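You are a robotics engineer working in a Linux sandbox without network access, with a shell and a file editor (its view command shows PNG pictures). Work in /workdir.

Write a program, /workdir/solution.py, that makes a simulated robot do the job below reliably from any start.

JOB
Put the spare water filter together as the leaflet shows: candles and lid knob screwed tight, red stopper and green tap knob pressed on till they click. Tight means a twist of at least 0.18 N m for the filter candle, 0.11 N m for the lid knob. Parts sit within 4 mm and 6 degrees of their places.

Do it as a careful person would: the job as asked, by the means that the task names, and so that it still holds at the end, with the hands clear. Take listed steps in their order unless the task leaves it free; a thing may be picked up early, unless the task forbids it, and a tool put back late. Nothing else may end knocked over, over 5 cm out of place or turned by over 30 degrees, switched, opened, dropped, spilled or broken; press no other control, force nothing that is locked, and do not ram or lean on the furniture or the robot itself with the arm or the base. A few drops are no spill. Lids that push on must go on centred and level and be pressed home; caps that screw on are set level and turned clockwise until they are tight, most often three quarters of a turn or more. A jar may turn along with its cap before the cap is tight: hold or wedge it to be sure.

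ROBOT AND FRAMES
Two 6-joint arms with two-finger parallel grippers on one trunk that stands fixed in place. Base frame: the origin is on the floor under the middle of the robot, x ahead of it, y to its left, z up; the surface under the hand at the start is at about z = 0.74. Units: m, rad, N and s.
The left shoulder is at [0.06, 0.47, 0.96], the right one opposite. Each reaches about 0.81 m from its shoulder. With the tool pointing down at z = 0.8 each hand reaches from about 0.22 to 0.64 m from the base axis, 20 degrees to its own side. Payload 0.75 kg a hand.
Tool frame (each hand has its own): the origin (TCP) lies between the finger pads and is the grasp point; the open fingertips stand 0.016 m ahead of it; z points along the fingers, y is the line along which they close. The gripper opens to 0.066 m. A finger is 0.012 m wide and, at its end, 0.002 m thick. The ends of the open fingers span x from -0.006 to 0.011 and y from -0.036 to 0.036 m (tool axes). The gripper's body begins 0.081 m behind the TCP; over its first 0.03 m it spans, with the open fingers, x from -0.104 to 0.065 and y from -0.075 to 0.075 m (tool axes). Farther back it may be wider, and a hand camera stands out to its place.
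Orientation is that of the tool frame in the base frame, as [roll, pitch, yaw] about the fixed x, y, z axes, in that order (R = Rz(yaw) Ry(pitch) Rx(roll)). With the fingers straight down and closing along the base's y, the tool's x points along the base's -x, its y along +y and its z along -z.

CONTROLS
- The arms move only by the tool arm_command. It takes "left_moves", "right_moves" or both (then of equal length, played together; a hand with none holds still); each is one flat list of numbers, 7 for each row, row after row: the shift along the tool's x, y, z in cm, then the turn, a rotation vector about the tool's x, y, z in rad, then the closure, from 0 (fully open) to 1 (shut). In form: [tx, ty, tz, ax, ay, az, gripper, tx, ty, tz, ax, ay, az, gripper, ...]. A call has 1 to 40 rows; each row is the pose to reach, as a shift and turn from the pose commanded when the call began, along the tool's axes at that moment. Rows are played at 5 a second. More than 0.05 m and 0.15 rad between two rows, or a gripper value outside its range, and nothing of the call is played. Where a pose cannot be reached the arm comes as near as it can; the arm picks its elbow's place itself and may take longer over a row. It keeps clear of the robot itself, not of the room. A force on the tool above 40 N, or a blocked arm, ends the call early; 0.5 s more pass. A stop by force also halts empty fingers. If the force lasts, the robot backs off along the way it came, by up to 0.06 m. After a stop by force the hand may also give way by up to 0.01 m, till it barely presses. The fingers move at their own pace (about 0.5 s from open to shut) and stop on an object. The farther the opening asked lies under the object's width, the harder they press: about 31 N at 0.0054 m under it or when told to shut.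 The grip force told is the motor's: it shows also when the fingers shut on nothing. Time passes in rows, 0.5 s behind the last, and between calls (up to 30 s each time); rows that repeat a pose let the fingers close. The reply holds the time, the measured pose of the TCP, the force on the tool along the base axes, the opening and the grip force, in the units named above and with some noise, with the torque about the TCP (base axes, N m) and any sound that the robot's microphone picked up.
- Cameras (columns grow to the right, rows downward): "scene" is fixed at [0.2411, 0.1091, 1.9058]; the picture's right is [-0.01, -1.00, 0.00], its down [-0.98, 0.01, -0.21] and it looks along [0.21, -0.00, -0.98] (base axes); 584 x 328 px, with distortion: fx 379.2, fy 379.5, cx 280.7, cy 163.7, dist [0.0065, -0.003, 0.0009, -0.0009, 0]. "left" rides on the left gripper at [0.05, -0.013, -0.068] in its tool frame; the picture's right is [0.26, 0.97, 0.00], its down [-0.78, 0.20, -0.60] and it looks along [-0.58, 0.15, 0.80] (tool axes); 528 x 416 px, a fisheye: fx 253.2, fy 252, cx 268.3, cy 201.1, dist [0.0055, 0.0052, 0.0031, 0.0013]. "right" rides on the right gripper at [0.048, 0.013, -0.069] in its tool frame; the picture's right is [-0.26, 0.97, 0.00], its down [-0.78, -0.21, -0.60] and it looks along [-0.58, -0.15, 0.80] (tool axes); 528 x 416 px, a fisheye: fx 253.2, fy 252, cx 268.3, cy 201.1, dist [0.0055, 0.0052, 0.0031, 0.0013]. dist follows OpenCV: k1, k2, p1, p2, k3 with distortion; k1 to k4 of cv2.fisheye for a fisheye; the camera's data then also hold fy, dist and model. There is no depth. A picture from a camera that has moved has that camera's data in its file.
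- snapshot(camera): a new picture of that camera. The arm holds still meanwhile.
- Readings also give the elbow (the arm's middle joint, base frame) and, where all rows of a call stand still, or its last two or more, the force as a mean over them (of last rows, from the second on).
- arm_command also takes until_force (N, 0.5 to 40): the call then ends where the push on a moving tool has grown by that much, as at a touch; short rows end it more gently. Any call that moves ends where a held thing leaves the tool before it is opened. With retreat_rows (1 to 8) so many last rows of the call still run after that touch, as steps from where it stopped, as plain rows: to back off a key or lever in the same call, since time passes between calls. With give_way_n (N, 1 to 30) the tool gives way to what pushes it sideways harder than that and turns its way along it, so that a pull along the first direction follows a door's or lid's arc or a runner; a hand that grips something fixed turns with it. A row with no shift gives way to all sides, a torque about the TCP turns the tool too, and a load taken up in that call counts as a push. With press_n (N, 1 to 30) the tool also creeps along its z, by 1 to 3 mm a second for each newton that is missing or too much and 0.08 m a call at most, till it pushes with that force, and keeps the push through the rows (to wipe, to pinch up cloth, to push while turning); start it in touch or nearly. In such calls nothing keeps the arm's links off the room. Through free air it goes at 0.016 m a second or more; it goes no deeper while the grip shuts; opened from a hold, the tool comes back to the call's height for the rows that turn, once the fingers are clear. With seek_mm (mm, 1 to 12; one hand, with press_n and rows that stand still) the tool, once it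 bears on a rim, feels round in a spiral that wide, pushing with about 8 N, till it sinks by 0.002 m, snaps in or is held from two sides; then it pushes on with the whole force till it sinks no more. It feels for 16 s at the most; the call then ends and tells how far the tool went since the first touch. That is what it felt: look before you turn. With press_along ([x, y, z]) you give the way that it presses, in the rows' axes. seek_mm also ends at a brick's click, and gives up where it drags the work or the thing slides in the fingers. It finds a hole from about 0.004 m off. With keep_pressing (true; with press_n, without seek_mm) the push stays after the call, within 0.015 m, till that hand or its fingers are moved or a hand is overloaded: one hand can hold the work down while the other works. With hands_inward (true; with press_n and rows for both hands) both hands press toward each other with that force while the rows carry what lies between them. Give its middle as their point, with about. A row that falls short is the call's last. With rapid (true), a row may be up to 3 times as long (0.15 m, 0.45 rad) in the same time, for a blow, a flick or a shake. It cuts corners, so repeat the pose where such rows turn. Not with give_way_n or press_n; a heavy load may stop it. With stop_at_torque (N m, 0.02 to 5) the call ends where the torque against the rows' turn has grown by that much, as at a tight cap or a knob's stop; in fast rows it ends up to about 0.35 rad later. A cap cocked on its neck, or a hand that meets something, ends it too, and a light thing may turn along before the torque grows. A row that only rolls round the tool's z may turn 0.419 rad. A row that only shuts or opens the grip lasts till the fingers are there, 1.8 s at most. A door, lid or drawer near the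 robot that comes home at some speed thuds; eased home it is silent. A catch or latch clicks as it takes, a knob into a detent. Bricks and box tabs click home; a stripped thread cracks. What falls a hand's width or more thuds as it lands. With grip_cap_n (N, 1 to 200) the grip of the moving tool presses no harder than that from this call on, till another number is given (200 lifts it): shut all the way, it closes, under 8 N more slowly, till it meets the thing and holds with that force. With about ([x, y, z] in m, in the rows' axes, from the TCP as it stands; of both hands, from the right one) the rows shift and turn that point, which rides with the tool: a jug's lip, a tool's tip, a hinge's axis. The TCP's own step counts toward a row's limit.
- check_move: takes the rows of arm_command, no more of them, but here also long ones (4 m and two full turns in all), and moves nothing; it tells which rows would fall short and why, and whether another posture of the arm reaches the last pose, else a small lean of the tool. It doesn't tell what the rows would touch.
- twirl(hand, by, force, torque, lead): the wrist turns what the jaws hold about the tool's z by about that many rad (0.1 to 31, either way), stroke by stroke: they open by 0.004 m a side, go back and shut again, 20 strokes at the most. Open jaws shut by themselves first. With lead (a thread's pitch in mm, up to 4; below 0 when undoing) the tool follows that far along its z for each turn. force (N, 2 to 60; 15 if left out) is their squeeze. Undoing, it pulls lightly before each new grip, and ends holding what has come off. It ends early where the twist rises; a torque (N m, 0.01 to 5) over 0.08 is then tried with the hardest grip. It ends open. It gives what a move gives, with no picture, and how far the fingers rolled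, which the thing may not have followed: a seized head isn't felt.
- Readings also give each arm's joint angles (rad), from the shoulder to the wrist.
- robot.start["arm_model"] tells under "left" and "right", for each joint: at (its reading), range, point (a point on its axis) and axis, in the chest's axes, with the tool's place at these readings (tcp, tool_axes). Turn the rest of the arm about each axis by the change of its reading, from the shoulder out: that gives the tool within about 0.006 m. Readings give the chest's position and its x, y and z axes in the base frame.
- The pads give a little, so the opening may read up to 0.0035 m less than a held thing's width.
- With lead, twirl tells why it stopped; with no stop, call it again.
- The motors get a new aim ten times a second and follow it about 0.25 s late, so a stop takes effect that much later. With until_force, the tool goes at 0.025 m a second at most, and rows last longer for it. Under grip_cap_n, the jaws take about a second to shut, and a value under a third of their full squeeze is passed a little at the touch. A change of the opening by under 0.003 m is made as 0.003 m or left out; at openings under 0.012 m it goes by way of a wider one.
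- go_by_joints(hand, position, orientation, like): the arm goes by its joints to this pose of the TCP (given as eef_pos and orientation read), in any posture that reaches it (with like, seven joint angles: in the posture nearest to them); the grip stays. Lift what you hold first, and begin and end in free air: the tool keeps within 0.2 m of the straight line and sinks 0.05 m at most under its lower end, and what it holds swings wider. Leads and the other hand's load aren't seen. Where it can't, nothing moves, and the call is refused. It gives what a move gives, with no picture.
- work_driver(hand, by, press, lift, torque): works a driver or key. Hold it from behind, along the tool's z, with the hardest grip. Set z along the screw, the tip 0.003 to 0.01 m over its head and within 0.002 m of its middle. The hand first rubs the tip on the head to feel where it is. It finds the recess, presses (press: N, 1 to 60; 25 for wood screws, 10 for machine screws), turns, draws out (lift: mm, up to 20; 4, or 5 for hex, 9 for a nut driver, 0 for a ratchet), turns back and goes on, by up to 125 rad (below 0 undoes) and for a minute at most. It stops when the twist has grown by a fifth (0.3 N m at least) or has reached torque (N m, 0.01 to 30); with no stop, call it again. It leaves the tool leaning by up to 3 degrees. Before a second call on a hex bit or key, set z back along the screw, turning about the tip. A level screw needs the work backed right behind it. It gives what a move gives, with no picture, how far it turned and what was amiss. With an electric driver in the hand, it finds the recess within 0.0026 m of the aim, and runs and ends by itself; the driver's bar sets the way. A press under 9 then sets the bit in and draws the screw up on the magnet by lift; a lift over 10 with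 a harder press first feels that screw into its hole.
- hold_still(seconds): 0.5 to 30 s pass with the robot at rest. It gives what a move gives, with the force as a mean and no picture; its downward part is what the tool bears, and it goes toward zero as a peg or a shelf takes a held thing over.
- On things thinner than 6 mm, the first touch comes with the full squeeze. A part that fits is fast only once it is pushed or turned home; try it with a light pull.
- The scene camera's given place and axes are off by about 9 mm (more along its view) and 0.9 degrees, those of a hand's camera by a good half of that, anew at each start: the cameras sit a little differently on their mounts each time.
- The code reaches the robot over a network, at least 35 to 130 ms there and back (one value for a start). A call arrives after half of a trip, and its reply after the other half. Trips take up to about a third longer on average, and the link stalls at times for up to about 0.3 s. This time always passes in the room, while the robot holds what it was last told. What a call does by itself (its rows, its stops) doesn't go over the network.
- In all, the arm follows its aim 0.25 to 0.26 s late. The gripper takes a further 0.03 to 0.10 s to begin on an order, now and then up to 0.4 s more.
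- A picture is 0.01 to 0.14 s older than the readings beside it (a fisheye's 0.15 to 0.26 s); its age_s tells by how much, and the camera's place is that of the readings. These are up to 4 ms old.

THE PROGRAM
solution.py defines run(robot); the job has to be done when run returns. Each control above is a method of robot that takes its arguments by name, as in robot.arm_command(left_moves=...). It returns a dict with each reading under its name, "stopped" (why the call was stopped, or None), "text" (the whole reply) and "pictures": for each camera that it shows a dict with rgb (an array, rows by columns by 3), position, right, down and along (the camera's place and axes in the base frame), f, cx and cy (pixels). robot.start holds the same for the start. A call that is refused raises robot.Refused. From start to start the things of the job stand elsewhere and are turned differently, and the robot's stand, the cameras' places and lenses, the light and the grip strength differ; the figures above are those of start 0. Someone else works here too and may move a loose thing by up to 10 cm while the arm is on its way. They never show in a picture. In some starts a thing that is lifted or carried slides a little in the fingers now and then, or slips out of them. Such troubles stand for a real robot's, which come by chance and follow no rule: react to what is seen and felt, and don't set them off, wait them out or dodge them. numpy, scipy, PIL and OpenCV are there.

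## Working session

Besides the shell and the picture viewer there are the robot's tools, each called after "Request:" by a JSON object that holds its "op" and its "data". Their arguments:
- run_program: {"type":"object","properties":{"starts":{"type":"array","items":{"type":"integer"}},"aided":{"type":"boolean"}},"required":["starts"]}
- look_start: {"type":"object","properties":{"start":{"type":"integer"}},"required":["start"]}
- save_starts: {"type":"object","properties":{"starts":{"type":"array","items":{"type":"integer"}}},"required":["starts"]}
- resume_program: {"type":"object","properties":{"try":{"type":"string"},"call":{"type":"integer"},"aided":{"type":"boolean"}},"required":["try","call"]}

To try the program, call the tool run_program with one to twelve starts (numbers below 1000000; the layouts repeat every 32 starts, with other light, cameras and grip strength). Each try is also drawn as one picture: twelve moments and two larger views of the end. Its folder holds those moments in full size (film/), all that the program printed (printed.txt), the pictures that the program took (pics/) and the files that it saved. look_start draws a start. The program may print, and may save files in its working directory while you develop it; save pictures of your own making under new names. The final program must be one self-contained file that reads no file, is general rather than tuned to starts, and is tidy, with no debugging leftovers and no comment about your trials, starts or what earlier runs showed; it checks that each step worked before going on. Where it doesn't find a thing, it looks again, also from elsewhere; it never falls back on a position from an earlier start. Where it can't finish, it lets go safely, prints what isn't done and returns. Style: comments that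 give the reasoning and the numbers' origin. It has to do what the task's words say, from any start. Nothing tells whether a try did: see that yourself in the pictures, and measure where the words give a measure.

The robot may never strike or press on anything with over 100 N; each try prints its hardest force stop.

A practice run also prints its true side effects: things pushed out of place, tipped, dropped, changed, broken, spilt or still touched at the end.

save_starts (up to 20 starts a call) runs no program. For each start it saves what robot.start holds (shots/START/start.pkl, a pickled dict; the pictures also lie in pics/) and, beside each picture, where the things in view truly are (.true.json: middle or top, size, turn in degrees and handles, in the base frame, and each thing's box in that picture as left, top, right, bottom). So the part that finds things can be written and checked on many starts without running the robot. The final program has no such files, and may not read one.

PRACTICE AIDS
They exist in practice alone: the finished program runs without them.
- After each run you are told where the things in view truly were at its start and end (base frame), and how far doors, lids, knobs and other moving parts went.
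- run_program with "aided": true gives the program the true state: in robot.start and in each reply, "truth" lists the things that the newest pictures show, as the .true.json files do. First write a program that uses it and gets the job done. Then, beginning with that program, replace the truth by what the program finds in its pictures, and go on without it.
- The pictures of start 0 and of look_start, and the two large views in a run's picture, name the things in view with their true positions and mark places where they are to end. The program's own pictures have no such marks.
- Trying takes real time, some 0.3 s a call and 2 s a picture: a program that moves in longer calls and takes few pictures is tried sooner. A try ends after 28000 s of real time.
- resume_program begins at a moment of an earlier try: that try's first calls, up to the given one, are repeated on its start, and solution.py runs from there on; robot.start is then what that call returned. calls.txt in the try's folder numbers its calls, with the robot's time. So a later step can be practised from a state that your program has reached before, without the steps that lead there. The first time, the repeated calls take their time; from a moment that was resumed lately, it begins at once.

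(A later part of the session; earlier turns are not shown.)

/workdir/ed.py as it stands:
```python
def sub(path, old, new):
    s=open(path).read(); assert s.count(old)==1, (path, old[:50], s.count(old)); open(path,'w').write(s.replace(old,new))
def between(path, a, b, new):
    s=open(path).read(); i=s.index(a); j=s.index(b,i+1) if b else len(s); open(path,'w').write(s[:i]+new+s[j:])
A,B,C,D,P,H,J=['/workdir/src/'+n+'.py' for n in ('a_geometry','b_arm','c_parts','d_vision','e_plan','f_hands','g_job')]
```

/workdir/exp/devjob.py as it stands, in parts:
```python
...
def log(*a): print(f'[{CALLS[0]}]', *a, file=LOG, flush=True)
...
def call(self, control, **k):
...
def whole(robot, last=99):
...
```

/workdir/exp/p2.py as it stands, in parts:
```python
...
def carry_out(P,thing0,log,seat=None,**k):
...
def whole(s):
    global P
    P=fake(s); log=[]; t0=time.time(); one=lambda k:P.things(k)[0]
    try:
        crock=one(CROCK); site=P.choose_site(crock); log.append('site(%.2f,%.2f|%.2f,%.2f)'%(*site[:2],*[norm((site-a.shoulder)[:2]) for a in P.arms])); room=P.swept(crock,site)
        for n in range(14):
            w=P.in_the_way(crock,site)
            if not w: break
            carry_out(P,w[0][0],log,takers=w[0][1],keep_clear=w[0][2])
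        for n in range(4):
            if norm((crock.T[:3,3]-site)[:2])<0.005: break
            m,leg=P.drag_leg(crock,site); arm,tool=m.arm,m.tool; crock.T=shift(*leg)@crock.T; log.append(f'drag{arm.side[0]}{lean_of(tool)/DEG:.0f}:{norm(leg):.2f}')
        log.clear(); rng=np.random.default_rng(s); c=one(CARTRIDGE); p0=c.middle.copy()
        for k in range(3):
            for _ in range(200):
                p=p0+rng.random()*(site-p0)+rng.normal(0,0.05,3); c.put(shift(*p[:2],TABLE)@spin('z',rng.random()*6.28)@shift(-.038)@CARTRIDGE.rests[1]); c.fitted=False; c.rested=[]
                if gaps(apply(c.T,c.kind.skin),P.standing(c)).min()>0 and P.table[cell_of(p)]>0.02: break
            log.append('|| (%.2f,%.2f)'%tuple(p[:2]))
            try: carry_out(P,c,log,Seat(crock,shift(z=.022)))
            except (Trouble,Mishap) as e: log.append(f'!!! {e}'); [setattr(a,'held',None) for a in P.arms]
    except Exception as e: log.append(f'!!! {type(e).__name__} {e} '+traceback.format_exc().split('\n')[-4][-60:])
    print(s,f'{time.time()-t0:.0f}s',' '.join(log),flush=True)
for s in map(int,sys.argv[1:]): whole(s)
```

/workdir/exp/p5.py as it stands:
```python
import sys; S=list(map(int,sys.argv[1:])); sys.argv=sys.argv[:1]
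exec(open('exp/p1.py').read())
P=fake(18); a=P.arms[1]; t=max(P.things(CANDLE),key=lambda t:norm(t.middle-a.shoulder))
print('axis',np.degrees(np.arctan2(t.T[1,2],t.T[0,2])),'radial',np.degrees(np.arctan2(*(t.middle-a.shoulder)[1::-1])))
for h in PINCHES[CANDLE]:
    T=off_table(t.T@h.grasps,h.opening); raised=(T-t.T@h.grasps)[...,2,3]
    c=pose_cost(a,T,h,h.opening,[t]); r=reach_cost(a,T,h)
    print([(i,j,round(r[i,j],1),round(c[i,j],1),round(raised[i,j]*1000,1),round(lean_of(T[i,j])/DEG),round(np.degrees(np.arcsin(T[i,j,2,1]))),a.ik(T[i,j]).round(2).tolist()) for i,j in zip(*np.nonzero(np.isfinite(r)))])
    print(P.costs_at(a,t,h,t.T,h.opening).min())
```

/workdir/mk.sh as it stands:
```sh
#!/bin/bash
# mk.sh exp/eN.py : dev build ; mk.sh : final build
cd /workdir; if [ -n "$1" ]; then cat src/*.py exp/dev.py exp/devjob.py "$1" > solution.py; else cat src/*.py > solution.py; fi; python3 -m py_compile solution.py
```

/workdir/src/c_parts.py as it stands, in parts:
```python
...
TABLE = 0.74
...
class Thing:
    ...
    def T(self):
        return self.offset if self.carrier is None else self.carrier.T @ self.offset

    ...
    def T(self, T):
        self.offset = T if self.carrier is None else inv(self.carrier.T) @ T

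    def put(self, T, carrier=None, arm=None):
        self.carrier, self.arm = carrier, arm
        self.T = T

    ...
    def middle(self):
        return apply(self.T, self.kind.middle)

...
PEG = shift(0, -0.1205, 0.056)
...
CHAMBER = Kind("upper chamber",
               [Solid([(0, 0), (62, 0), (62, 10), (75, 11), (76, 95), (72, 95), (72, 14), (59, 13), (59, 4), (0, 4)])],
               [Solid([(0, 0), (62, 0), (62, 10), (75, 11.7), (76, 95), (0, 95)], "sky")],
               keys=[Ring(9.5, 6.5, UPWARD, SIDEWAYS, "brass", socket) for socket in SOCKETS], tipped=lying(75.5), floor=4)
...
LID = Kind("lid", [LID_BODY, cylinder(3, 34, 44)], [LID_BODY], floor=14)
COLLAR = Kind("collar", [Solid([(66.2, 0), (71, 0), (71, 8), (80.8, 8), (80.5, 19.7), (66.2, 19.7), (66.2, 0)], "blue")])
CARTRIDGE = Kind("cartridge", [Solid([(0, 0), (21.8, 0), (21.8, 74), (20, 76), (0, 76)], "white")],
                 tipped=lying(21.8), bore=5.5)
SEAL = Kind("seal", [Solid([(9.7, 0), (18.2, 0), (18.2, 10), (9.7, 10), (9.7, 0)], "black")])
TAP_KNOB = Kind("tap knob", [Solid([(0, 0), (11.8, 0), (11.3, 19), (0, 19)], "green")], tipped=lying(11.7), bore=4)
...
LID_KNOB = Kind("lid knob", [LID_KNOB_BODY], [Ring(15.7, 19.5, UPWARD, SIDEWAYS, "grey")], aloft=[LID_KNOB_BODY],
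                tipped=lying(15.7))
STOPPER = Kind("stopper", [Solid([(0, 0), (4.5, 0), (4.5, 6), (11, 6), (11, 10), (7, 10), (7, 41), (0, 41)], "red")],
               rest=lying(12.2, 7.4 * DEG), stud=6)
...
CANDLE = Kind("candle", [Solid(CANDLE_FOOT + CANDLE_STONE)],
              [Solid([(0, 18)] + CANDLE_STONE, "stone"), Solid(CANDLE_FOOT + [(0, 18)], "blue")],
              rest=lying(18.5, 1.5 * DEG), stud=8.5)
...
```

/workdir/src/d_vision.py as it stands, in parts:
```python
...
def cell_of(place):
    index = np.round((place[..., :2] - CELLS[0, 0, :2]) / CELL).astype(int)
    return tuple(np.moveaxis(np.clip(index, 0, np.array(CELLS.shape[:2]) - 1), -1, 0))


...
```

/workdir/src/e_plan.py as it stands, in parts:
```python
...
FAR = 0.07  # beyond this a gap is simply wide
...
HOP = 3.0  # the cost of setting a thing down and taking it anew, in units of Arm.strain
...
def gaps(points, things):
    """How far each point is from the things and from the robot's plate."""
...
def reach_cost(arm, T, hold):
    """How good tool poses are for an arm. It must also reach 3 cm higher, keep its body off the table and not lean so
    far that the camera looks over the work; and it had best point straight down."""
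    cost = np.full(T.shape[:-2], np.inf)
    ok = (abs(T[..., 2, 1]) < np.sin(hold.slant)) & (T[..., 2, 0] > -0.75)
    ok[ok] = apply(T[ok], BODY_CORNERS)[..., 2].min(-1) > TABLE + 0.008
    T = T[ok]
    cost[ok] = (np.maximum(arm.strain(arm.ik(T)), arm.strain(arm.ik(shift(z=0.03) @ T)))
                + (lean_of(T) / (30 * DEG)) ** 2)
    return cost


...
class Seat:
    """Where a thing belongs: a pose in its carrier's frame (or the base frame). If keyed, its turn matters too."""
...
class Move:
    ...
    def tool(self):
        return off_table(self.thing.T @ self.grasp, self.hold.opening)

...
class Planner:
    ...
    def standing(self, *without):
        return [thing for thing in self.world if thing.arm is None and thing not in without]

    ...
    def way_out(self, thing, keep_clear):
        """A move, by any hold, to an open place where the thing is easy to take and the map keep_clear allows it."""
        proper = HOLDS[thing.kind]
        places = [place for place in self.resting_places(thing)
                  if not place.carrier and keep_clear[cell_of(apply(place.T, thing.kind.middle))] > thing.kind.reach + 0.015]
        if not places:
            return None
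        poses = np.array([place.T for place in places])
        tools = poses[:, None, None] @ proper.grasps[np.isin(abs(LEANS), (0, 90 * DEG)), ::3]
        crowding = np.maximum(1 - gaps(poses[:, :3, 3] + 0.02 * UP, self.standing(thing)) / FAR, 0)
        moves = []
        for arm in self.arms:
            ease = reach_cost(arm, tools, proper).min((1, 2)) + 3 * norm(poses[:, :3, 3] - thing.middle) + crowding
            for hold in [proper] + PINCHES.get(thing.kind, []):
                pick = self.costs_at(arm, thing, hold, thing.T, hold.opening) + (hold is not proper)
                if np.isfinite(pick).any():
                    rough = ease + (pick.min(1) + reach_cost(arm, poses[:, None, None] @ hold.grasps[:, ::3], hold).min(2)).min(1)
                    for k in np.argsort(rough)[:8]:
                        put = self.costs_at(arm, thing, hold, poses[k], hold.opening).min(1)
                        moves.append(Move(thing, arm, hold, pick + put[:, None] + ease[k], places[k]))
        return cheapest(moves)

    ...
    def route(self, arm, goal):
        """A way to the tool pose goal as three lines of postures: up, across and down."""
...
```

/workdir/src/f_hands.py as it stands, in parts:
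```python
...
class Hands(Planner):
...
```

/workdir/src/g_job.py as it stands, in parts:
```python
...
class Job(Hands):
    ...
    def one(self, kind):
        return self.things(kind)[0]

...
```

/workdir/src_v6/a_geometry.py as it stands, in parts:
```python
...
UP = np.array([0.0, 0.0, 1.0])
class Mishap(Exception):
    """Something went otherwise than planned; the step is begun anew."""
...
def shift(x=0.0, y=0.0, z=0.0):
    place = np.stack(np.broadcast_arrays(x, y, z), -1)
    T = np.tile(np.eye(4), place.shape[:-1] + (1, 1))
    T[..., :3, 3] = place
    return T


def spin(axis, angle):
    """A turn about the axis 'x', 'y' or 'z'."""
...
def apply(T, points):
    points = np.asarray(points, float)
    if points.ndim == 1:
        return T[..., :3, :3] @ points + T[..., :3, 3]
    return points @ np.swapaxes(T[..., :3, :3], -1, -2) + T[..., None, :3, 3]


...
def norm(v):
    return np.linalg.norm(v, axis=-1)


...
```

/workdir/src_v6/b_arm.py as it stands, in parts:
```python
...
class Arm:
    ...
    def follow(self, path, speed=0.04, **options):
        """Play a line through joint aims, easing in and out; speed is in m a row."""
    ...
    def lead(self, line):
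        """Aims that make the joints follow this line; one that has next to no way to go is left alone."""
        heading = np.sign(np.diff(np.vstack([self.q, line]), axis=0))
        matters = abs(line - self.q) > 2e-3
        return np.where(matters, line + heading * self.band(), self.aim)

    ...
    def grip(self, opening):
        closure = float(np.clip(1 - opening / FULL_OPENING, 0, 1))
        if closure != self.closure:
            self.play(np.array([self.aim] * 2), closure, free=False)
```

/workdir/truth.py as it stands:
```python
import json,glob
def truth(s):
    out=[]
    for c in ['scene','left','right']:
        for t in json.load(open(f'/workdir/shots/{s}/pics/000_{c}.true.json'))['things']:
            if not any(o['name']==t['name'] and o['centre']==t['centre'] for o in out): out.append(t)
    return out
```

```bash
cd /workdir && python3 - <<'EOF'
s=open('exp/p2.py').read()
i=s.index("        log.clear(); rng"); j=s.index("    except Exception as e: log.append(f'!!! {type")
s=s[:i]+'''        log.clear(); rng=np.random.default_rng(s)
        for kind,rest,seat in ((CARTRIDGE,shift(-.038)@CARTRIDGE.rests[1],Seat(crock,shift(z=.022))),(CARTRIDGE,shift(z=.076)@spin('x',np.pi),Seat(crock,shift(z=.022))),
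                (TAP_KNOB,TAP_KNOB.rests[1],Seat(crock,PEG)),(TAP_KNOB,shift(z=.019)@spin('x',np.pi),Seat(crock,PEG))):
            c=one(kind); p0=c.middle.copy(); T0=c.T
            for _ in range(200):
                p=p0+rng.random()*(site-p0)+rng.normal(0,0.05,3); c.put(shift(*p[:2],TABLE)@spin('z',rng.random()*6.28)@rest); c.fitted=False; c.rested=[]
                if gaps(apply(c.T,c.kind.skin),P.standing(c)).min()>0 and P.table[cell_of(p)]>0.02: break
            log.append('\\n   || %s %.0f (%.2f,%.2f)'%(kind.name,c.T[2,2],*p[:2]))
            try: carry_out(P,c,log,seat)
            except (Trouble,Mishap) as e: log.append(f'!!! {e}'); [setattr(a,'held',None) for a in P.arms]; c.put(T0)
'''+s[j:]
open('exp/p5.py','w').write(s)
EOF
export OMP_NUM_THREADS=1 OPENBLAS_NUM_THREADS=1; (timeout 500 python3 exp/p5.py 0 2 4 6 8 10 > v/o1.txt 2>&1 & timeout 500 python3 exp/p5.py 1 3 5 7 9 11 > v/o2.txt 2>&1; wait); cat v/o1.txt v/o2.txt | cut -c1-220
```

```text
0 30s 
   || cartridge 0 (0.39,0.16) cartrL0>0(0.42,0.17) L45>45(0.42,0.14) L10>10 
   || cartridge -1 (0.46,0.01) cartr*L45>45(0.50,0.17) L40>50(0.48,0.20) L10>10 
   || tap knob 0 (0.45,0.03) !!! no way was found to take the tap knob where it has to go 
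   || tap knob -1 (0.47,-0.07) sealR0>0(0.52,-0.20) sealR0>0(0.60,-0.34) lid kR10>10(0.52,-0.20) lid kR0>0(0.56,-0.20) lid kR0>0(0.60,-0.50) stoppR7>9(0.53,-0.26) stoppR9>9(0.53,-0.22) !!! loop
2 28s 
   || cartridge 0 (0.45,0.07) cartrL40>50(0.46,0.06) L10>10 
   || cartridge -1 (0.46,-0.15) cartr*R45>45(0.60,-0.55) R40>50(0.60,-0.58) R0>0 
   || tap knob 0 (0.30,-0.21) sealR20>20(0.44,-0.18) sealR10>10(0.48,-0.18) lid kR0>0(0.46,-0.32) !!! no way was found to take the tap knob where it has to go 
   || tap knob -1 (0.30,-0.17) sealR0>0(0.52,-0.10) lid kR0>0(0.48,-0.36) sealR0>0(0.52,-0.14) sealR0>0(0.44,-0.24) sealR0>0(0.48,-0.22) sealR0>0(0.48,-0.28) sealR0>0(0.56,-0.38) !!! loop
4 51s 
   || cartridge 0 (0.32,0.07) cartr*L15>0(0.46,0.06) *L0>0(0.39,0.35) L40>50(0.40,0.38) L10>10 
   || cartridge -1 (0.30,0.02) cartr*L45>45(0.46,0.06) L0>5(0.50,0.06) L40>50(0.50,0.10) L10>10 
   || tap knob 0 (0.55,-0.35) tap kR0>0(0.60,-0.44) R0>0(0.60,-0.55) R0>0(0.50,-0.55) R0>0(0.60,-0.51) R0>0(0.53,-0.58) R0>0(0.60,-0.48) R0>0(0.53,-0.55) !!! loop 
   || tap knob -1 (0.48,-0.03) upperR0>0(0.48,-0.20) upperR0>0(0.52,-0.20) upperR0>0(0.52,-0.16) upperR0>0(0.56,-0.16) upperR0>0(0.60,-0.16) upperR0>0(0.60,-0.12) upperR0>0(0.60,-0.20) !!! loop
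6 44s 
   || cartridge 0 (0.50,0.02) cartr*L15>0(0.39,0.35) L0>0(0.42,0.39) L45>45(0.24,-0.00) R0>0 
   || cartridge -1 (0.42,-0.01) cartr*L45>45(0.46,0.39) L45>45(0.24,0.00) R0>0 
   || tap knob 0 (0.36,-0.32) tap k*R0>0(0.60,-0.33) R0>0(0.60,-0.44) R0>0(0.60,-0.55) R0>0(0.60,-0.40) R0>0(0.60,-0.51) R0>0(0.53,-0.58) R0>0(0.42,-0.58) !!! loop 
   || tap knob -1 (0.38,-0.33) upperR0>0(0.52,-0.16) candlR2>2(0.39,-0.51) candlR2>2(0.53,-0.40) candlR2>2(0.57,-0.40) upperR0>0(0.52,-0.12) candlR2>2(0.39,-0.55) candlR2>2(0.57,-0.37) !!! loop
8 46s 
   || cartridge 0 (0.49,0.13) cartr*L0>0(0.50,0.28) L40>50(0.48,-0.04) R5>5 
   || cartridge -1 (0.42,-0.01) cartr*L45>45(0.42,0.24) L45>45(0.48,-0.04) R5>5 
   || tap knob 0 (0.35,-0.29) tap kR0>0(0.53,-0.15) R0>5(0.42,-0.22) R5>5(0.35,-0.30) *R5>0(0.46,-0.19) *R0>0(0.39,-0.26) R0>0(0.50,-0.19) upperR0>0(0.60,-0.62) !!! loop 
   || tap knob -1 (0.44,-0.14) collaL0>0(0.50,0.10) collaL0>0(0.50,0.14) lidL0>0(0.32,0.10) lid kR5>5(0.32,-0.28) lid kR5>5(0.38,-0.28) lid kR0>0(0.42,-0.28) lid kR0>0(0.46,-0.28) !!! loop
10 29s 
   || cartridge 0 (0.35,0.31) cartrL0>0(0.42,0.32) L45>45(0.40,0.34) L5>5 
   || cartridge -1 (0.40,-0.04) cartr*L45>45(0.50,0.32) L40>50(0.52,0.34) L5>5 
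   || tap knob 0 (0.45,-0.34) tap kR0>0(0.46,-0.44) R0>0(0.53,-0.51) R0>0(0.60,-0.44) R0>0(0.60,-0.55) R0>0(0.53,-0.48) R0>0(0.46,-0.55) R0>0(0.53,-0.62) !!! loop 
   || tap knob -1 (0.21,-0.14) !!! no way was found to take the tap knob where it has to go
1 37s 
   || cartridge 0 (0.45,-0.03) cartrL45>45(0.48,-0.04) R5>5 
   || cartridge -1 (0.46,-0.14) cartr*R50>40(0.60,-0.55) R0>0(0.60,-0.58) R45>45(0.60,-0.62) R0>0 
   || tap knob 0 (0.27,-0.26) tap kR15>15(0.35,-0.22) R15>15(0.46,-0.22) R0>0(0.53,-0.15) R0>0(0.42,-0.26) R0>0(0.46,-0.37) R0>0(0.46,-0.48) R0>0(0.60,-0.51) !!! loop 
   || tap knob -1 (0.33,-0.28) sealR5>5(0.46,-0.36) sealR0>0(0.46,-0.40) sealR0>0(0.46,-0.44) stopp*R8>8(0.50,-0.19) stopp*R8>8(0.50,-0.22) stoppR7>9(0.53,-0.15) sealR0>0(0.52,-0.28) !!! loop
3 45s 
   || cartridge 0 (0.43,0.32) cartrL0>0(0.42,0.35) L45>45(0.44,0.38) L0>0 
   || cartridge -1 (0.33,-0.21) cartr*R45>45(0.50,-0.58) R45>45(0.52,-0.56) R0>0 
   || tap knob 0 (0.33,-0.17) upperR0>0(0.54,-0.20) *R15>16(0.39,-0.26) upperR0>0(0.56,-0.16) R5>0(0.50,-0.30) R0>0(0.42,-0.22) R0>0(0.42,-0.33) R0>0(0.39,-0.22) !!! loop 
   || tap knob -1 (0.28,-0.15) lid kR5>5(0.40,-0.24) lid kR0>0(0.42,-0.28) lid kR0>0(0.48,-0.30) upperR0>0(0.56,-0.12) upperR0>0(0.56,-0.08) upperR0>0(0.52,-0.08) upperR0>0(0.52,-0.12) !!! loop
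5 44s 
   || cartridge 0 (0.33,0.29) cartrL0>0(0.39,0.32) L45>45(0.48,-0.04) R5>5 
   || cartridge -1 (0.45,-0.03) cartr*L45>45(0.46,0.35) L45>45(0.48,-0.04) R5>5 
   || tap knob 0 (0.52,-0.21) tap k*R0>0(0.46,-0.33) R0>0(0.53,-0.40) R0>0(0.60,-0.48) R0>0(0.60,-0.58) R0>0(0.57,-0.48) R0>0(0.53,-0.37) R0>0(0.57,-0.51) !!! loop 
   || tap knob -1 (0.59,-0.17) upperR0>0(0.60,-0.50) lid kR0>0(0.54,-0.30) candlR2>2(0.46,-0.22) candlR2>2(0.35,-0.58) lid kR0>0(0.58,-0.30) lid kR0>0(0.54,-0.34) lid kR0>0(0.50,-0.34) !!! loop
7 47s 
   || cartridge 0 (0.45,0.03) cartrL40>50(0.34,0.04) R0>0 
   || cartridge -1 (0.32,-0.18) cartr*R45>45(0.53,-0.55) R45>45(0.56,-0.56) R0>0 
   || tap knob 0 (0.41,-0.25) tap k*R0>5(0.53,-0.15) lid kR5>5(0.60,-0.36) stoppR7>7(0.60,-0.44) sealR0>0(0.46,-0.24) sealR0>0(0.42,-0.24) R5>0(0.50,-0.26) R0>5(0.57,-0.19) !!! loop 
   || tap knob -1 (0.33,-0.27) sealR0>0(0.52,-0.20) candlR2>2(0.53,-0.30) candlR2>2(0.53,-0.55) sealR0>0(0.56,-0.20) sealR0>0(0.54,-0.16) sealR0>0(0.54,-0.24) sealR0>0(0.54,-0.28) !!! loop
9 40s 
   || cartridge 0 (0.43,0.42) cartrL45>45(0.34,0.04) R0>0 
   || cartridge -1 (0.32,0.01) cartr*L50>40(0.42,0.06) *L5>0(0.42,0.35) L45>45(0.34,0.04) R0>0 
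   || tap knob 0 (0.41,-0.51) tap kR0>0(0.50,-0.51) R0>0(0.57,-0.44) R0>0(0.57,-0.55) R0>0(0.46,-0.55) R0>0(0.53,-0.48) R0>0(0.60,-0.55) R0>0(0.60,-0.44) !!! loop 
   || tap knob -1 (0.32,-0.23) stopp*R17>9(0.39,-0.55) candlR2>2(0.50,-0.48) candlR2>2(0.50,-0.26) candlR2>2(0.60,-0.44) sealR0>0(0.52,-0.16) sealR0>0(0.52,-0.12) sealR0>0(0.52,-0.20) !!! loop
11 31s 
   || cartridge 0 (0.56,0.27) cartrL0>0(0.53,0.24) L45>45(0.48,-0.06) R0>0 
   || cartridge -1 (0.45,-0.19) cartr*R45>45(0.57,-0.19) R0>5(0.53,-0.12) R45>45(0.50,-0.08) R0>0 
   || tap knob 0 (0.26,-0.38) tap k*R15>15(0.35,-0.66) R0>0(0.42,-0.73) R0>0(0.50,-0.66) R0>0(0.39,-0.66) R0>0(0.32,-0.73) R0>0(0.42,-0.69) R0>0(0.53,-0.69) !!! loop 
   || tap knob -1 (0.41,-0.53) stoppR7>7(0.42,-0.66) candlR2>2(0.57,-0.62) stoppR7>7(0.42,-0.69) stoppR7>7(0.42,-0.73) candlR2>2(0.57,-0.66) upperR0>0(0.54,-0.36) upperR0>0(0.50,-0.36) !!! loop
```

```bash
cd /workdir && cat > /tmp/e.py <<'EOF'
from ed import *
sub(P, "(T[..., 2, 0] > -0.75)", "(T[..., 2, 0] > -0.78)")
sub(P, """        crowding = np.maximum(1 - gaps(poses[:, :3, 3] + 0.02 * UP, self.standing(thing)) / FAR, 0)
""", """        drawback = (np.maximum(1 - gaps(poses[:, :3, 3] + 0.02 * UP, self.standing(thing)) / FAR, 0)
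                    + 3 * norm(poses[:, :3, 3] - thing.middle) + 4 * HOP * (poses[:, 2, 2] < 0.9))
""")
sub(P, "reach_cost(arm, tools, proper).min((1, 2)) + 3 * norm(poses[:, :3, 3] - thing.middle) + crowding", "reach_cost(arm, tools, proper).min((1, 2)) + drawback")
sub(P, '''"""A move, by any hold, to an open place where the thing is easy to take and the map keep_clear allows it."""''',
 '''"""A move, by any hold, to an open place near by where the thing is easy to take and the map keep_clear allows it.
        A thing that has fallen over is stood up if that can be done."""''')
EOF
python3 /tmp/e.py
export OMP_NUM_THREADS=1 OPENBLAS_NUM_THREADS=1; (timeout 500 python3 exp/p5.py 0 2 4 6 8 10 > v/o1.txt 2>&1 & timeout 500 python3 exp/p5.py 1 3 5 7 9 11 > v/o2.txt 2>&1; wait); cat v/o1.txt v/o2.txt | cut -c1-220
```

```text
0 29s 
   || cartridge 0 (0.39,0.16) cartrL0>0(0.42,0.17) L45>45(0.42,0.14) L10>10 
   || cartridge -1 (0.46,0.01) cartr*L45>45(0.50,0.17)c18 L40>50(0.48,0.20) L10>10 
   || tap knob 0 (0.45,0.03) !!! no way was found to take the tap knob where it has to go 
   || tap knob -1 (0.47,-0.07) sealR0>0(0.52,-0.20) sealR0>0(0.60,-0.34) lid kR10>10(0.52,-0.20) lid kR0>0(0.56,-0.20) lid kR0>0(0.60,-0.50) stoppR7>9(0.53,-0.26) stoppR9>9(0.53,-0.22) !!! loop
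2 21s 
   || cartridge 0 (0.45,0.07) cartrL40>50(0.46,0.06) L10>10 
   || cartridge -1 (0.46,-0.15) cartr*R45>45(0.60,-0.55)c19 R40>50(0.60,-0.58) R0>0 
   || tap knob 0 (0.30,-0.21) sealR20>20(0.44,-0.18) sealR10>10(0.48,-0.18) lid kR0>0(0.46,-0.32) !!! no way was found to take the tap knob where it has to go 
   || tap knob -1 (0.30,-0.17) tap k*R50>40(0.39,-0.22)c18 *R0>5(0.53,-0.37) R40>50(0.52,-0.34) R0>0
4 31s 
   || cartridge 0 (0.32,0.07) cartr*L15>0(0.46,0.06) *L0>0(0.39,0.35) L40>50(0.42,0.36) L10>10 
   || cartridge -1 (0.30,0.02) cartr*L45>45(0.46,0.06)c19 L0>5(0.50,0.06) L40>50(0.50,0.10) L10>10 
   || tap knob 0 (0.55,-0.35) tap kR0>0(0.60,-0.44) R50>40(0.58,-0.46) R0>0 
   || tap knob -1 (0.35,0.05) tap k*L40>50(0.46,0.10)c18 L5>0(0.50,0.10) L40>50(0.42,0.06) L5>5
6 22s 
   || cartridge 0 (0.50,0.02) cartr*L15>0(0.39,0.35) L0>0(0.42,0.39) L45>45(0.24,-0.00) R0>0 
   || cartridge -1 (0.42,-0.01) cartr*L45>45(0.46,0.39)c19 L45>45(0.24,0.00) R0>0 
   || tap knob 0 (0.36,-0.32) tap k*R0>0(0.60,-0.33) R0>0(0.60,-0.37) R40>50(0.60,-0.42) R0>0 
   || tap knob -1 (0.26,-0.14) !!! no way was found to take the tap knob where it has to go
8 27s 
   || cartridge 0 (0.49,0.13) cartr*L40>50(0.40,0.22) L20>20 
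   || cartridge -1 (0.42,-0.01) cartr*L45>45(0.42,0.24)c18 L45>45(0.48,-0.04) R5>5 
   || tap knob 0 (0.35,-0.29) tap kR0>5(0.35,-0.30) R40>50(0.40,-0.30) R0>0 
   || tap knob -1 (0.26,-0.10) !!! no way was found to take the tap knob where it has to go
10 19s 
   || cartridge 0 (0.35,0.31) cartrL40>50(0.36,0.32) L5>5 
   || cartridge -1 (0.40,-0.04) cartr*L45>45(0.50,0.32)c19 L40>50(0.52,0.34) L5>5 
   || tap knob 0 (0.45,-0.34) tap kR50>40(0.46,-0.36) R0>0 
   || tap knob -1 (0.21,-0.13) !!! no way was found to take the tap knob where it has to go
1 21s 
   || cartridge 0 (0.45,-0.03) cartrL45>45(0.48,-0.04) R5>5 
   || cartridge -1 (0.46,-0.14) cartr*R50>40(0.60,-0.55)c19 R0>0(0.60,-0.58) R45>45(0.60,-0.62) R0>0 
   || tap knob 0 (0.27,-0.26) tap kR0>0(0.46,-0.33) R50>40(0.46,-0.30) R0>0 
   || tap knob -1 (0.30,-0.17) tap k*R50>40(0.39,-0.22)c19 *R15>15(0.53,-0.15) R0>0(0.50,-0.19) R40>50(0.44,-0.24) R0>0
3 25s 
   || cartridge 0 (0.43,0.32) cartrL0>0(0.42,0.35) L45>45(0.44,0.38) L0>0 
   || cartridge -1 (0.33,-0.21) cartr*R45>45(0.50,-0.58)c19 R45>45(0.52,-0.56) R0>0 
   || tap knob 0 (0.33,-0.17) upperR0>0(0.54,-0.20) R40>50(0.36,-0.22) R0>0 
   || tap knob -1 (0.39,-0.16) tap k*R50>40(0.32,-0.22)c19 R0>5(0.39,-0.26) R40>50(0.42,-0.24) R0>0
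5 17s 
   || cartridge 0 (0.33,0.29) cartrL0>0(0.35,0.32) L40>50(0.48,-0.04) R5>5 
   || cartridge -1 (0.45,-0.03) cartr*L45>45(0.46,0.35)c19 L45>45(0.48,-0.04) R5>5 
   || tap knob 0 (0.52,-0.21) tap k*R0>0(0.46,-0.33) R40>50(0.46,-0.30) R0>0 
   || tap knob -1 (0.26,-0.12) !!! no way was found to take the tap knob where it has to go
7 24s 
   || cartridge 0 (0.45,0.03) cartrL40>50(0.34,0.04) R0>0 
   || cartridge -1 (0.32,-0.18) cartr*R40>50(0.53,-0.55)c19 R45>45(0.56,-0.56) R0>0 
   || tap knob 0 (0.41,-0.25) tap kR0>0(0.35,-0.26) R40>50(0.34,-0.32) R5>5 
   || tap knob -1 (0.36,-0.21) tap k*R40>50(0.50,-0.51)c19 R0>0(0.50,-0.55) R50>40(0.50,-0.58) R0>0
9 30s 
   || cartridge 0 (0.43,0.42) cartrL45>45(0.34,0.04) R0>0 
   || cartridge -1 (0.32,0.01) cartr*L50>40(0.42,0.06)c18 *L5>0(0.42,0.35) L40>50(0.34,0.04) R0>0 
   || tap knob 0 (0.41,-0.51) tap kR40>50(0.44,-0.52) R0>0 
   || tap knob -1 (0.25,-0.06) lid kL5>5(0.30,0.06) lid kL5>5(0.42,0.08) !!! no way was found to take the tap knob where it has to go
11 32s 
   || cartridge 0 (0.56,0.27) cartrL0>0(0.53,0.24) L45>45(0.48,-0.06) R0>0 
   || cartridge -1 (0.45,-0.19) cartr*R45>45(0.57,-0.19)c19 R0>5(0.53,-0.12) R45>45(0.50,-0.08) R0>0 
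   || tap knob 0 (0.26,-0.38) tap k*R15>15(0.35,-0.66) R40>50(0.38,-0.68) R0>0 
   || tap knob -1 (0.37,-0.21) candlR2>2(0.53,-0.19) *R50>40(0.39,-0.33)c18 R5>5(0.35,-0.33) R40>50(0.42,-0.34) R0>0
```

```bash
cd /workdir && cat > exp/slip.py <<'EOF'
def run(robot):
    rng = np.random.default_rng(int(abs(robot.start['left_eef_pos'][0]) * 1e4) + 11)
    pool = [CARTRIDGE, CARTRIDGE, STOPPER, SEAL, TAP_KNOB, TAP_KNOB, COLLAR, CHAMBER, LID_KNOB, LID, CANDLE, CANDLE]
    target = [pool[rng.integers(len(pool))]]
    log('DEVSLIP plan', target[0] and target[0].name); _go = Hands.go
    def go(self, arm, T):
        if arm.held and arm.held.kind is target[0] and norm((T - arm.tool)[:2, 3]) > 0.12:
            target[0] = None; up, ac, dn = self.route(arm, T)
            if len(up): arm.follow(arm.lead(up), 0.025)
            arm.follow([arm.q + (ac[0] - arm.q) * rng.uniform(0.05, 0.5)])
            h = arm.held.hold; arm.grip(h.opening); self.link.call('hold_still', seconds=1); arm.grip(h.squeeze)
            log('DEVSLIP', arm.held.name, arm.tool[:3, 3]); raise Mishap('dev slip')
        _go(self, arm, T)
    Hands.go = go
    whole(robot)
EOF
cp -r src src_v7; ./mk.sh exp/slip.py
```

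```text
(no output)
```

Request:
{"op": "run_program", "data": {"starts": [128,129,130,131,132,133,134,135,136,137,138,139], "aided": true}}

```text
start 128: the program ran to its end; ended at 2408 s after 1632 calls; force stops 0; side effects: none; picture: runs/032_start128/film.png
truly, at the start (base frame, m): filter crock middle [0.597, 0.117, 0.8], turned -90.0 degrees; mineral cartridge middle [0.413, 0.462, 0.778], turned 112.0 degrees; filter collar middle [0.632, 0.316, 0.75], turned -88.0 degrees; upper chamber middle [0.69, -0.237, 0.787], turned -61.0 degrees; filter lid middle [0.421, 0.325, 0.762], turned -175.0 degrees; candle seal middle [0.508, -0.194, 0.745], turned 174.0 degrees; candle seal middle [0.376, 0.101, 0.745], turned 76.0 degrees; tap knob middle [0.345, -0.156, 0.75], turned 84.0 degrees; blanking stopper middle [0.491, -0.162, 0.749], turned 126.0 degrees; lid knob middle [0.629, 0.495, 0.751], turned -26.0 degrees; filter candle middle [0.424, -0.395, 0.757], turned -135.0 degrees; filter candle middle [0.391, -0.034, 0.757], turned 24.0 degrees; candle holder middle [0.42, -0.235, 0.748], turned -90.0 degrees
truly, at the end (base frame, m): filter crock middle [0.343, -0.05, 0.8], turned -88.0 degrees; filter collar middle [0.369, -0.049, 0.862], turned -44.0 degrees; upper chamber middle [0.368, -0.049, 0.909], turned -86.0 degrees; filter lid middle [0.368, -0.05, 0.972], turned 36.0 degrees; tap knob middle [0.249, -0.054, 0.806], turned -77.0 degrees; lid knob middle [0.368, -0.05, 0.994], turned -171.0 degrees

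start 129: the program ran to its end; ended at 2435 s after 1708 calls; force stops 0; side effects: none; picture: runs/032_start129/film.png
truly, at the start (base frame, m): filter crock middle [0.475, -0.047, 0.8], turned -89.0 degrees; mineral cartridge middle [0.629, 0.31, 0.778], turned 31.0 degrees; filter collar middle [0.575, 0.151, 0.75], turned -170.0 degrees; upper chamber middle [0.686, -0.229, 0.787], turned -175.0 degrees; filter lid middle [0.364, 0.162, 0.762], turned -73.0 degrees; candle seal middle [0.294, -0.321, 0.745], turned -63.0 degrees; candle seal middle [0.521, -0.294, 0.745], turned -76.0 degrees; tap knob middle [0.283, -0.483, 0.75], turned 15.0 degrees; blanking stopper middle [0.517, -0.26, 0.749], turned -100.0 degrees; lid knob middle [0.432, 0.333, 0.751], turned -160.0 degrees; filter candle middle [0.484, -0.543, 0.757], turned 83.0 degrees; filter candle middle [0.549, -0.407, 0.757], turned -83.0 degrees; candle holder middle [0.37, -0.385, 0.748], turned -90.0 degrees
truly, at the end (base frame, m): filter crock middle [0.329, -0.087, 0.8], turned -89.0 degrees; filter collar middle [0.354, -0.086, 0.862], turned -128.0 degrees; upper chamber middle [0.354, -0.086, 0.909], turned -88.0 degrees; filter lid middle [0.354, -0.087, 0.972], turned 149.0 degrees; tap knob middle [0.235, -0.089, 0.806], turned -5.0 degrees; lid knob middle [0.354, -0.087, 0.994], turned -23.0 degrees; candle holder middle [0.366, -0.385, 0.748], turned -91.0 degrees

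start 130: the program ran to its end; ended at 1991 s after 1422 calls; force stops 0; side effects: none; picture: runs/032_start130/film.png
truly, at the start (base frame, m): filter crock middle [0.544, -0.048, 0.8], turned -92.0 degrees; mineral cartridge middle [0.539, 0.393, 0.778], turned -93.0 degrees; filter collar middle [0.558, 0.202, 0.75], turned -85.0 degrees; upper chamber middle [0.604, -0.25, 0.787], turned -149.0 degrees; filter lid middle [0.349, 0.165, 0.762], turned -89.0 degrees; candle seal middle [0.382, -0.55, 0.745], turned 48.0 degrees; candle seal middle [0.345, -0.182, 0.745], turned -90.0 degrees; tap knob middle [0.28, -0.315, 0.75], turned -140.0 degrees; blanking stopper middle [0.635, -0.415, 0.749], turned 69.0 degrees; lid knob middle [0.395, 0.342, 0.751], turned 132.0 degrees; filter candle middle [0.505, -0.474, 0.757], turned 35.0 degrees; filter candle middle [0.316, -0.013, 0.757], turned 141.0 degrees; candle holder middle [0.37, -0.385, 0.748], turned -90.0 degrees
truly, at the end (base frame, m): filter crock middle [0.329, -0.072, 0.8], turned -92.0 degrees; filter collar middle [0.355, -0.075, 0.862], turned -38.0 degrees; upper chamber middle [0.355, -0.074, 0.909], turned -91.0 degrees; filter lid middle [0.354, -0.074, 0.972], turned -71.0 degrees; tap knob middle [0.235, -0.068, 0.806], turned -157.0 degrees; lid knob middle [0.354, -0.074, 0.994], turned -137.0 degrees; candle holder middle [0.362, -0.384, 0.748], turned -94.0 degrees

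start 131: the program ran to its end; ended at 486 s after 334 calls; force stops 0; side effects: none; picture: runs/032_start131/film.png
truly, at the start (base frame, m): filter crock middle [0.433, -0.043, 0.8], turned 86.0 degrees; mineral cartridge middle [0.353, 0.294, 0.778], turned 121.0 degrees; filter collar middle [0.498, 0.186, 0.75], turned -95.0 degrees; upper chamber middle [0.49, -0.25, 0.787], turned -90.0 degrees; filter lid middle [0.305, 0.137, 0.762], turned -92.0 degrees; candle seal middle [0.422, -0.502, 0.745], turned -89.0 degrees; candle seal middle [0.619, -0.276, 0.745], turned -97.0 degrees; tap knob middle [0.37, -0.178, 0.75], turned -56.0 degrees; blanking stopper middle [0.566, -0.343, 0.749], turned 1.0 degrees; lid knob middle [0.559, 0.394, 0.751], turned -118.0 degrees; filter candle middle [0.315, -0.209, 0.757], turned 11.0 degrees; filter candle middle [0.472, -0.397, 0.757], turned 135.0 degrees; candle holder middle [0.32, -0.385, 0.748], turned -90.0 degrees
truly, at the end (base frame, m): filter crock middle [0.32, -0.068, 0.8], turned 84.0 degrees; mineral cartridge middle [0.353, 0.294, 0.778], turned 121.0 degrees; filter collar middle [0.498, 0.186, 0.75], turned -95.0 degrees; upper chamber middle [0.49, -0.25, 0.787], turned -90.0 degrees; filter lid middle [0.305, 0.137, 0.762], turned -92.0 degrees; candle seal middle [0.422, -0.502, 0.745], turned -89.0 degrees; candle seal middle [0.619, -0.276, 0.745], turned -97.0 degrees; tap knob middle [0.319, -0.197, 0.752], turned -74.0 degrees; blanking stopper middle [0.566, -0.343, 0.749], turned 1.0 degrees; lid knob middle [0.236, -0.301, 0.751], turned -175.0 degrees; filter candle middle [0.564, -0.444, 0.757], turned -131.0 degrees; filter candle middle [0.472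, -0.397, 0.757], turned 135.0 degrees; candle holder middle [0.32, -0.385, 0.748], turned -90.0 degrees

start 132: the program ran to its end; ended at 2315 s after 1565 calls; force stops 0; side effects: none; picture: runs/032_start132/film.png
truly, at the start (base frame, m): filter crock middle [0.523, 0.015, 0.8], turned -96.0 degrees; mineral cartridge middle [0.335, 0.333, 0.778], turned -25.0 degrees; filter collar middle [0.517, 0.237, 0.75], turned -87.0 degrees; upper chamber middle [0.49, -0.2, 0.787], turned -90.0 degrees; filter lid middle [0.293, 0.174, 0.762], turned -85.0 degrees; candle seal middle [0.406, -0.329, 0.745], turned 34.0 degrees; candle seal middle [0.507, -0.315, 0.745], turned -115.0 degrees; tap knob middle [0.345, -0.076, 0.75], turned -133.0 degrees; blanking stopper middle [0.568, -0.375, 0.749], turned 173.0 degrees; lid knob middle [0.533, 0.394, 0.751], turned 8.0 degrees; filter candle middle [0.29, -0.186, 0.757], turned 10.0 degrees; filter candle middle [0.475, -0.44, 0.757], turned -172.0 degrees; candle holder middle [0.32, -0.335, 0.748], turned -90.0 degrees
truly, at the end (base frame, m): filter crock middle [0.324, -0.069, 0.8], turned -95.0 degrees; filter collar middle [0.349, -0.07, 0.862], turned 123.0 degrees; upper chamber middle [0.349, -0.071, 0.909], turned -92.0 degrees; filter lid middle [0.348, -0.072, 0.972], turned 151.0 degrees; tap knob middle [0.23, -0.061, 0.806], turned 54.0 degrees; lid knob middle [0.348, -0.072, 0.994], turned -173.0 degrees; candle holder middle [0.314, -0.336, 0.748], turned -93.0 degrees

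start 133: the program ran to its end; ended at 190 s after 117 calls; force stops 0; side effects: none; picture: runs/032_start133/film.png
truly, at the start (base frame, m): filter crock middle [0.502, -0.022, 0.8], turned -91.0 degrees; mineral cartridge middle [0.39, 0.28, 0.778], turned 100.0 degrees; filter collar middle [0.557, 0.193, 0.75], turned -99.0 degrees; upper chamber middle [0.656, -0.242, 0.787], turned 119.0 degrees; filter lid middle [0.353, 0.156, 0.762], turned -91.0 degrees; candle seal middle [0.631, -0.389, 0.745], turned -173.0 degrees; candle seal middle [0.476, -0.471, 0.745], turned -125.0 degrees; tap knob middle [0.289, -0.036, 0.75], turned -129.0 degrees; blanking stopper middle [0.31, -0.273, 0.749], turned 176.0 degrees; lid knob middle [0.504, 0.361, 0.751], turned -168.0 degrees; filter candle middle [0.447, -0.228, 0.757], turned 121.0 degrees; filter candle middle [0.466, -0.579, 0.757], turned -77.0 degrees; candle holder middle [0.37, -0.385, 0.748], turned -90.0 degrees
truly, at the end (base frame, m): filter crock middle [0.502, -0.022, 0.8], turned -91.0 degrees; mineral cartridge middle [0.39, 0.28, 0.778], turned 100.0 degrees; filter collar middle [0.557, 0.193, 0.75], turned -99.0 degrees; upper chamber middle [0.656, -0.242, 0.787], turned 119.0 degrees; filter lid middle [0.353, 0.156, 0.762], turned -91.0 degrees; candle seal middle [0.631, -0.389, 0.745], turned -173.0 degrees; candle seal middle [0.476, -0.471, 0.745], turned -125.0 degrees; tap knob middle [0.289, -0.036, 0.75], turned -129.0 degrees; blanking stopper middle [0.31, -0.273, 0.749], turned 176.0 degrees; lid knob middle [0.504, 0.361, 0.751], turned -168.0 degrees; filter candle middle [0.447, -0.228, 0.757], turned 121.0 degrees; filter candle middle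 [0.466, -0.579, 0.757], turned -77.0 degrees; candle holder middle [0.37, -0.385, 0.748], turned -90.0 degrees; mug middle [0.82, -0.47, 0.787], turned 110.0 degrees; lemon middle [0.79, -0.59, 0.768], turned -90.0 degrees

start 134: the program ran to its end; ended at 811 s after 567 calls; force stops 0; side effects: none; picture: runs/032_start134/film.png
truly, at the start (base frame, m): filter crock middle [0.5, 0.015, 0.8], turned -86.0 degrees; mineral cartridge middle [0.482, 0.444, 0.778], turned -93.0 degrees; filter collar middle [0.516, 0.206, 0.75], turned -88.0 degrees; upper chamber middle [0.464, -0.244, 0.787], turned -77.0 degrees; filter lid middle [0.318, 0.209, 0.762], turned -86.0 degrees; candle seal middle [0.615, -0.232, 0.745], turned -56.0 degrees; candle seal middle [0.336, 0.018, 0.745], turned -19.0 degrees; tap knob middle [0.41, -0.37, 0.75], turned 78.0 degrees; blanking stopper middle [0.501, -0.505, 0.749], turned -65.0 degrees; lid knob middle [0.461, 0.347, 0.751], turned -115.0 degrees; filter candle middle [0.346, -0.483, 0.757], turned 59.0 degrees; filter candle middle [0.502, -0.439, 0.757], turned 59.0 degrees; candle holder middle [0.32, -0.335, 0.748], turned -90.0 degrees
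truly, at the end (base frame, m): filter crock middle [0.33, -0.111, 0.8], turned -87.0 degrees; mineral cartridge middle [0.355, -0.11, 0.8], turned -39.0 degrees; filter collar middle [0.355, -0.108, 0.862], turned 119.0 degrees; upper chamber middle [0.435, -0.24, 0.821], turned -72.0 degrees; filter lid middle [0.318, 0.209, 0.762], turned -86.0 degrees; candle seal middle [0.615, -0.232, 0.745], turned -56.0 degrees; candle seal middle [0.336, 0.018, 0.745], turned -19.0 degrees; tap knob middle [0.236, -0.116, 0.806], turned -153.0 degrees; blanking stopper middle [0.501, -0.505, 0.749], turned -65.0 degrees; lid knob middle [0.282, 0.078, 0.751], turned -114.0 degrees; filter candle middle [0.346, -0.483, 0.757], turned 59.0 degrees; filter candle middle [0.502, -0.439, 0.757], turned 59.0 degrees; candle holder middle [0.32, -0.335, 0.748], turned -90.0 degrees

start 135: the program ran to its end; ended at 2071 s after 1538 calls; force stops 0; side effects: none; picture: runs/032_start135/film.png
truly, at the start (base frame, m): filter crock middle [0.546, -0.055, 0.8], turned -88.0 degrees; mineral cartridge middle [0.528, 0.288, 0.778], turned 155.0 degrees; filter collar middle [0.6, 0.151, 0.75], turned 83.0 degrees; upper chamber middle [0.705, -0.263, 0.787], turned -36.0 degrees; filter lid middle [0.401, 0.171, 0.762], turned -88.0 degrees; candle seal middle [0.508, -0.244, 0.745], turned 141.0 degrees; candle seal middle [0.531, -0.416, 0.745], turned -117.0 degrees; tap knob middle [0.378, -0.102, 0.75], turned 23.0 degrees; blanking stopper middle [0.519, -0.246, 0.757], turned -109.0 degrees; lid knob middle [0.602, 0.346, 0.751], turned 133.0 degrees; filter candle middle [0.367, -0.551, 0.757], turned -87.0 degrees; filter candle middle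 [0.518, -0.327, 0.757], turned -58.0 degrees; candle holder middle [0.42, -0.385, 0.748], turned -90.0 degrees
truly, at the end (base frame, m): filter crock middle [0.342, -0.09, 0.8], turned -88.0 degrees; filter collar middle [0.368, -0.088, 0.862], turned 59.0 degrees; upper chamber middle [0.368, -0.088, 0.909], turned -86.0 degrees; filter lid middle [0.368, -0.089, 0.972], turned 154.0 degrees; tap knob middle [0.248, -0.093, 0.806], turned -162.0 degrees; lid knob middle [0.368, -0.089, 0.994], turned -31.0 degrees; candle holder middle [0.414, -0.387, 0.748], turned -91.0 degrees

start 136: the program ran to its end; ended at 2998 s after 2233 calls; force stops 0; side effects: none; picture: runs/032_start136/film.png
truly, at the start (base frame, m): filter crock middle [0.509, -0.121, 0.8], turned -94.0 degrees; mineral cartridge middle [0.535, 0.242, 0.778], turned -12.0 degrees; filter collar middle [0.503, 0.108, 0.75], turned -90.0 degrees; upper chamber middle [0.526, -0.309, 0.787], turned 3.0 degrees; filter lid middle [0.32, 0.092, 0.762], turned 87.0 degrees; candle seal middle [0.53, -0.534, 0.745], turned 127.0 degrees; candle seal middle [0.537, -0.438, 0.745], turned -96.0 degrees; tap knob middle [0.357, -0.072, 0.75], turned -53.0 degrees; blanking stopper middle [0.263, -0.562, 0.749], turned 63.0 degrees; lid knob middle [0.425, 0.329, 0.751], turned -36.0 degrees; filter candle middle [0.407, -0.45, 0.757], turned 154.0 degrees; filter candle middle [0.347, -0.257, 0.757], turned 69.0 degrees; candle holder middle [0.32, -0.435, 0.748], turned -90.0 degrees; water filter leaflet middle [0.709, 0.201, 0.873], turned -87.0 degrees
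truly, at the end (base frame, m): filter crock middle [0.332, -0.08, 0.8], turned -92.0 degrees; filter collar middle [0.358, -0.08, 0.862], turned -41.0 degrees; upper chamber middle [0.357, -0.08, 0.909], turned -90.0 degrees; filter lid middle [0.314, 0.117, 0.761], turned -47.0 degrees; tap knob middle [0.238, -0.076, 0.806], turned 113.0 degrees; blanking stopper middle [0.393, -0.08, 0.886], turned 75.0 degrees; lid knob middle [0.342, -0.3, 0.751], turned -2.0 degrees; filter candle middle [0.346, -0.05, 0.907], turned 6.0 degrees; filter candle middle [0.345, -0.11, 0.907], turned 16.0 degrees; water filter leaflet middle [0.709, 0.201, 0.873], turned -87.0 degrees

start 137: the program ran to its end; ended at 390 s after 260 calls; force stops 0; side effects: wf tap on the floor; picture: runs/032_start137/film.png
truly, at the start (base frame, m): filter crock middle [0.393, 0.017, 0.8], turned -88.0 degrees; mineral cartridge middle [0.437, 0.426, 0.778], turned -131.0 degrees; filter collar middle [0.536, 0.223, 0.75], turned -70.0 degrees; upper chamber middle [0.685, -0.215, 0.787], turned 52.0 degrees; filter lid middle [0.315, 0.193, 0.762], turned -90.0 degrees; candle seal middle [0.522, -0.154, 0.745], turned 100.0 degrees; candle seal middle [0.549, -0.356, 0.745], turned 178.0 degrees; tap knob middle [0.392, -0.48, 0.75], turned -77.0 degrees; blanking stopper middle [0.227, -0.394, 0.749], turned 154.0 degrees; lid knob middle [0.282, 0.355, 0.751], turned -82.0 degrees; filter candle middle [0.311, -0.163, 0.757], turned 28.0 degrees; filter candle middle [0.444, -0.404, 0.758], turned -82.0 degrees; candle holder middle [0.384, -0.316, 0.748], turned -91.0 degrees
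truly, at the end (base frame, m): filter crock middle [0.333, -0.093, 0.8], turned -90.0 degrees; mineral cartridge middle [0.437, 0.426, 0.778], turned -131.0 degrees; filter collar middle [0.536, 0.223, 0.75], turned -70.0 degrees; upper chamber middle [0.685, -0.215, 0.787], turned 52.0 degrees; filter lid middle [0.315, 0.193, 0.762], turned -90.0 degrees; candle seal middle [0.522, -0.154, 0.745], turned 100.0 degrees; candle seal middle [0.549, -0.356, 0.745], turned 178.0 degrees; blanking stopper middle [0.227, -0.394, 0.749], turned 154.0 degrees; lid knob middle [0.242, 0.056, 0.751], turned -108.0 degrees; filter candle middle [0.53, -0.263, 0.757], turned -83.0 degrees; filter candle middle [0.444, -0.404, 0.758], turned -81.0 degrees; lemon middle [0.74, -0.54, 0.768], turned -90.0 degrees; mug middle [0.77, -0.42, 0.787], turned 110.0 degrees; candle holder middle [0.384, -0.316, 0.748], turned -91.0 degrees

start 138: the program ran to its end; ended at 2552 s after 1896 calls; force stops 0; side effects: none; picture: runs/032_start138/film.png
truly, at the start (base frame, m): filter crock middle [0.475, -0.046, 0.8], turned 83.0 degrees; mineral cartridge middle [0.306, 0.323, 0.778], turned -94.0 degrees; filter collar middle [0.577, 0.162, 0.75], turned -77.0 degrees; upper chamber middle [0.703, -0.259, 0.787], turned 8.0 degrees; filter lid middle [0.351, 0.18, 0.762], turned -99.0 degrees; candle seal middle [0.492, -0.212, 0.745], turned 67.0 degrees; candle seal middle [0.685, -0.449, 0.745], turned 30.0 degrees; tap knob middle [0.453, -0.439, 0.75], turned 138.0 degrees; blanking stopper middle [0.313, -0.371, 0.749], turned -173.0 degrees; lid knob middle [0.426, 0.383, 0.751], turned 176.0 degrees; filter candle middle [0.542, -0.316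, 0.757], turned -127.0 degrees; filter candle middle [0.45, -0.258, 0.757], turned -156.0 degrees; candle holder middle [0.343, -0.408, 0.748], turned -116.0 degrees
truly, at the end (base frame, m): filter crock middle [0.346, -0.084, 0.8], turned 80.0 degrees; filter collar middle [0.32, -0.081, 0.862], turned -119.0 degrees; upper chamber middle [0.32, -0.081, 0.909], turned 82.0 degrees; filter lid middle [0.321, -0.08, 0.972], turned 125.0 degrees; tap knob middle [0.438, -0.1, 0.806], turned 99.0 degrees; lid knob middle [0.321, -0.08, 0.994], turned -112.0 degrees; candle holder middle [0.341, -0.415, 0.748], turned -116.0 degrees

start 139: the program ran to its end; ended at 2121 s after 1501 calls; force stops 0; side effects: none; picture: runs/032_start139/film.png
truly, at the start (base frame, m): filter crock middle [0.463, -0.167, 0.8], turned -84.0 degrees; mineral cartridge middle [0.515, 0.255, 0.778], turned 105.0 degrees; filter collar middle [0.579, 0.088, 0.75], turned -112.0 degrees; upper chamber middle [0.54, -0.35, 0.787], turned -90.0 degrees; filter lid middle [0.363, 0.056, 0.762], turned 87.0 degrees; candle seal middle [0.648, -0.522, 0.745], turned -132.0 degrees; candle seal middle [0.72, -0.307, 0.745], turned 110.0 degrees; tap knob middle [0.295, -0.553, 0.75], turned 90.0 degrees; blanking stopper middle [0.44, -0.451, 0.749], turned 127.0 degrees; lid knob middle [0.42, 0.178, 0.751], turned 97.0 degrees; filter candle middle [0.376, -0.299, 0.757], turned 106.0 degrees; filter candle middle [0.522, -0.548, 0.757], turned 171.0 degrees; candle holder middle [0.37, -0.485, 0.748], turned -90.0 degrees
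truly, at the end (base frame, m): filter crock middle [0.329, -0.118, 0.8], turned -83.0 degrees; mineral cartridge middle [0.355, -0.115, 0.8], turned -169.0 degrees; filter collar middle [0.354, -0.116, 0.862], turned -147.0 degrees; upper chamber middle [0.352, -0.116, 0.909], turned -81.0 degrees; filter lid middle [0.351, -0.116, 0.972], turned 41.0 degrees; tap knob middle [0.235, -0.129, 0.806], turned 141.0 degrees; lid knob middle [0.351, -0.116, 0.994], turned 38.0 degrees; filter candle middle [0.336, -0.088, 0.907], turned 37.0 degrees; candle holder middle [0.364, -0.484, 0.748], turned -89.0 degrees
```

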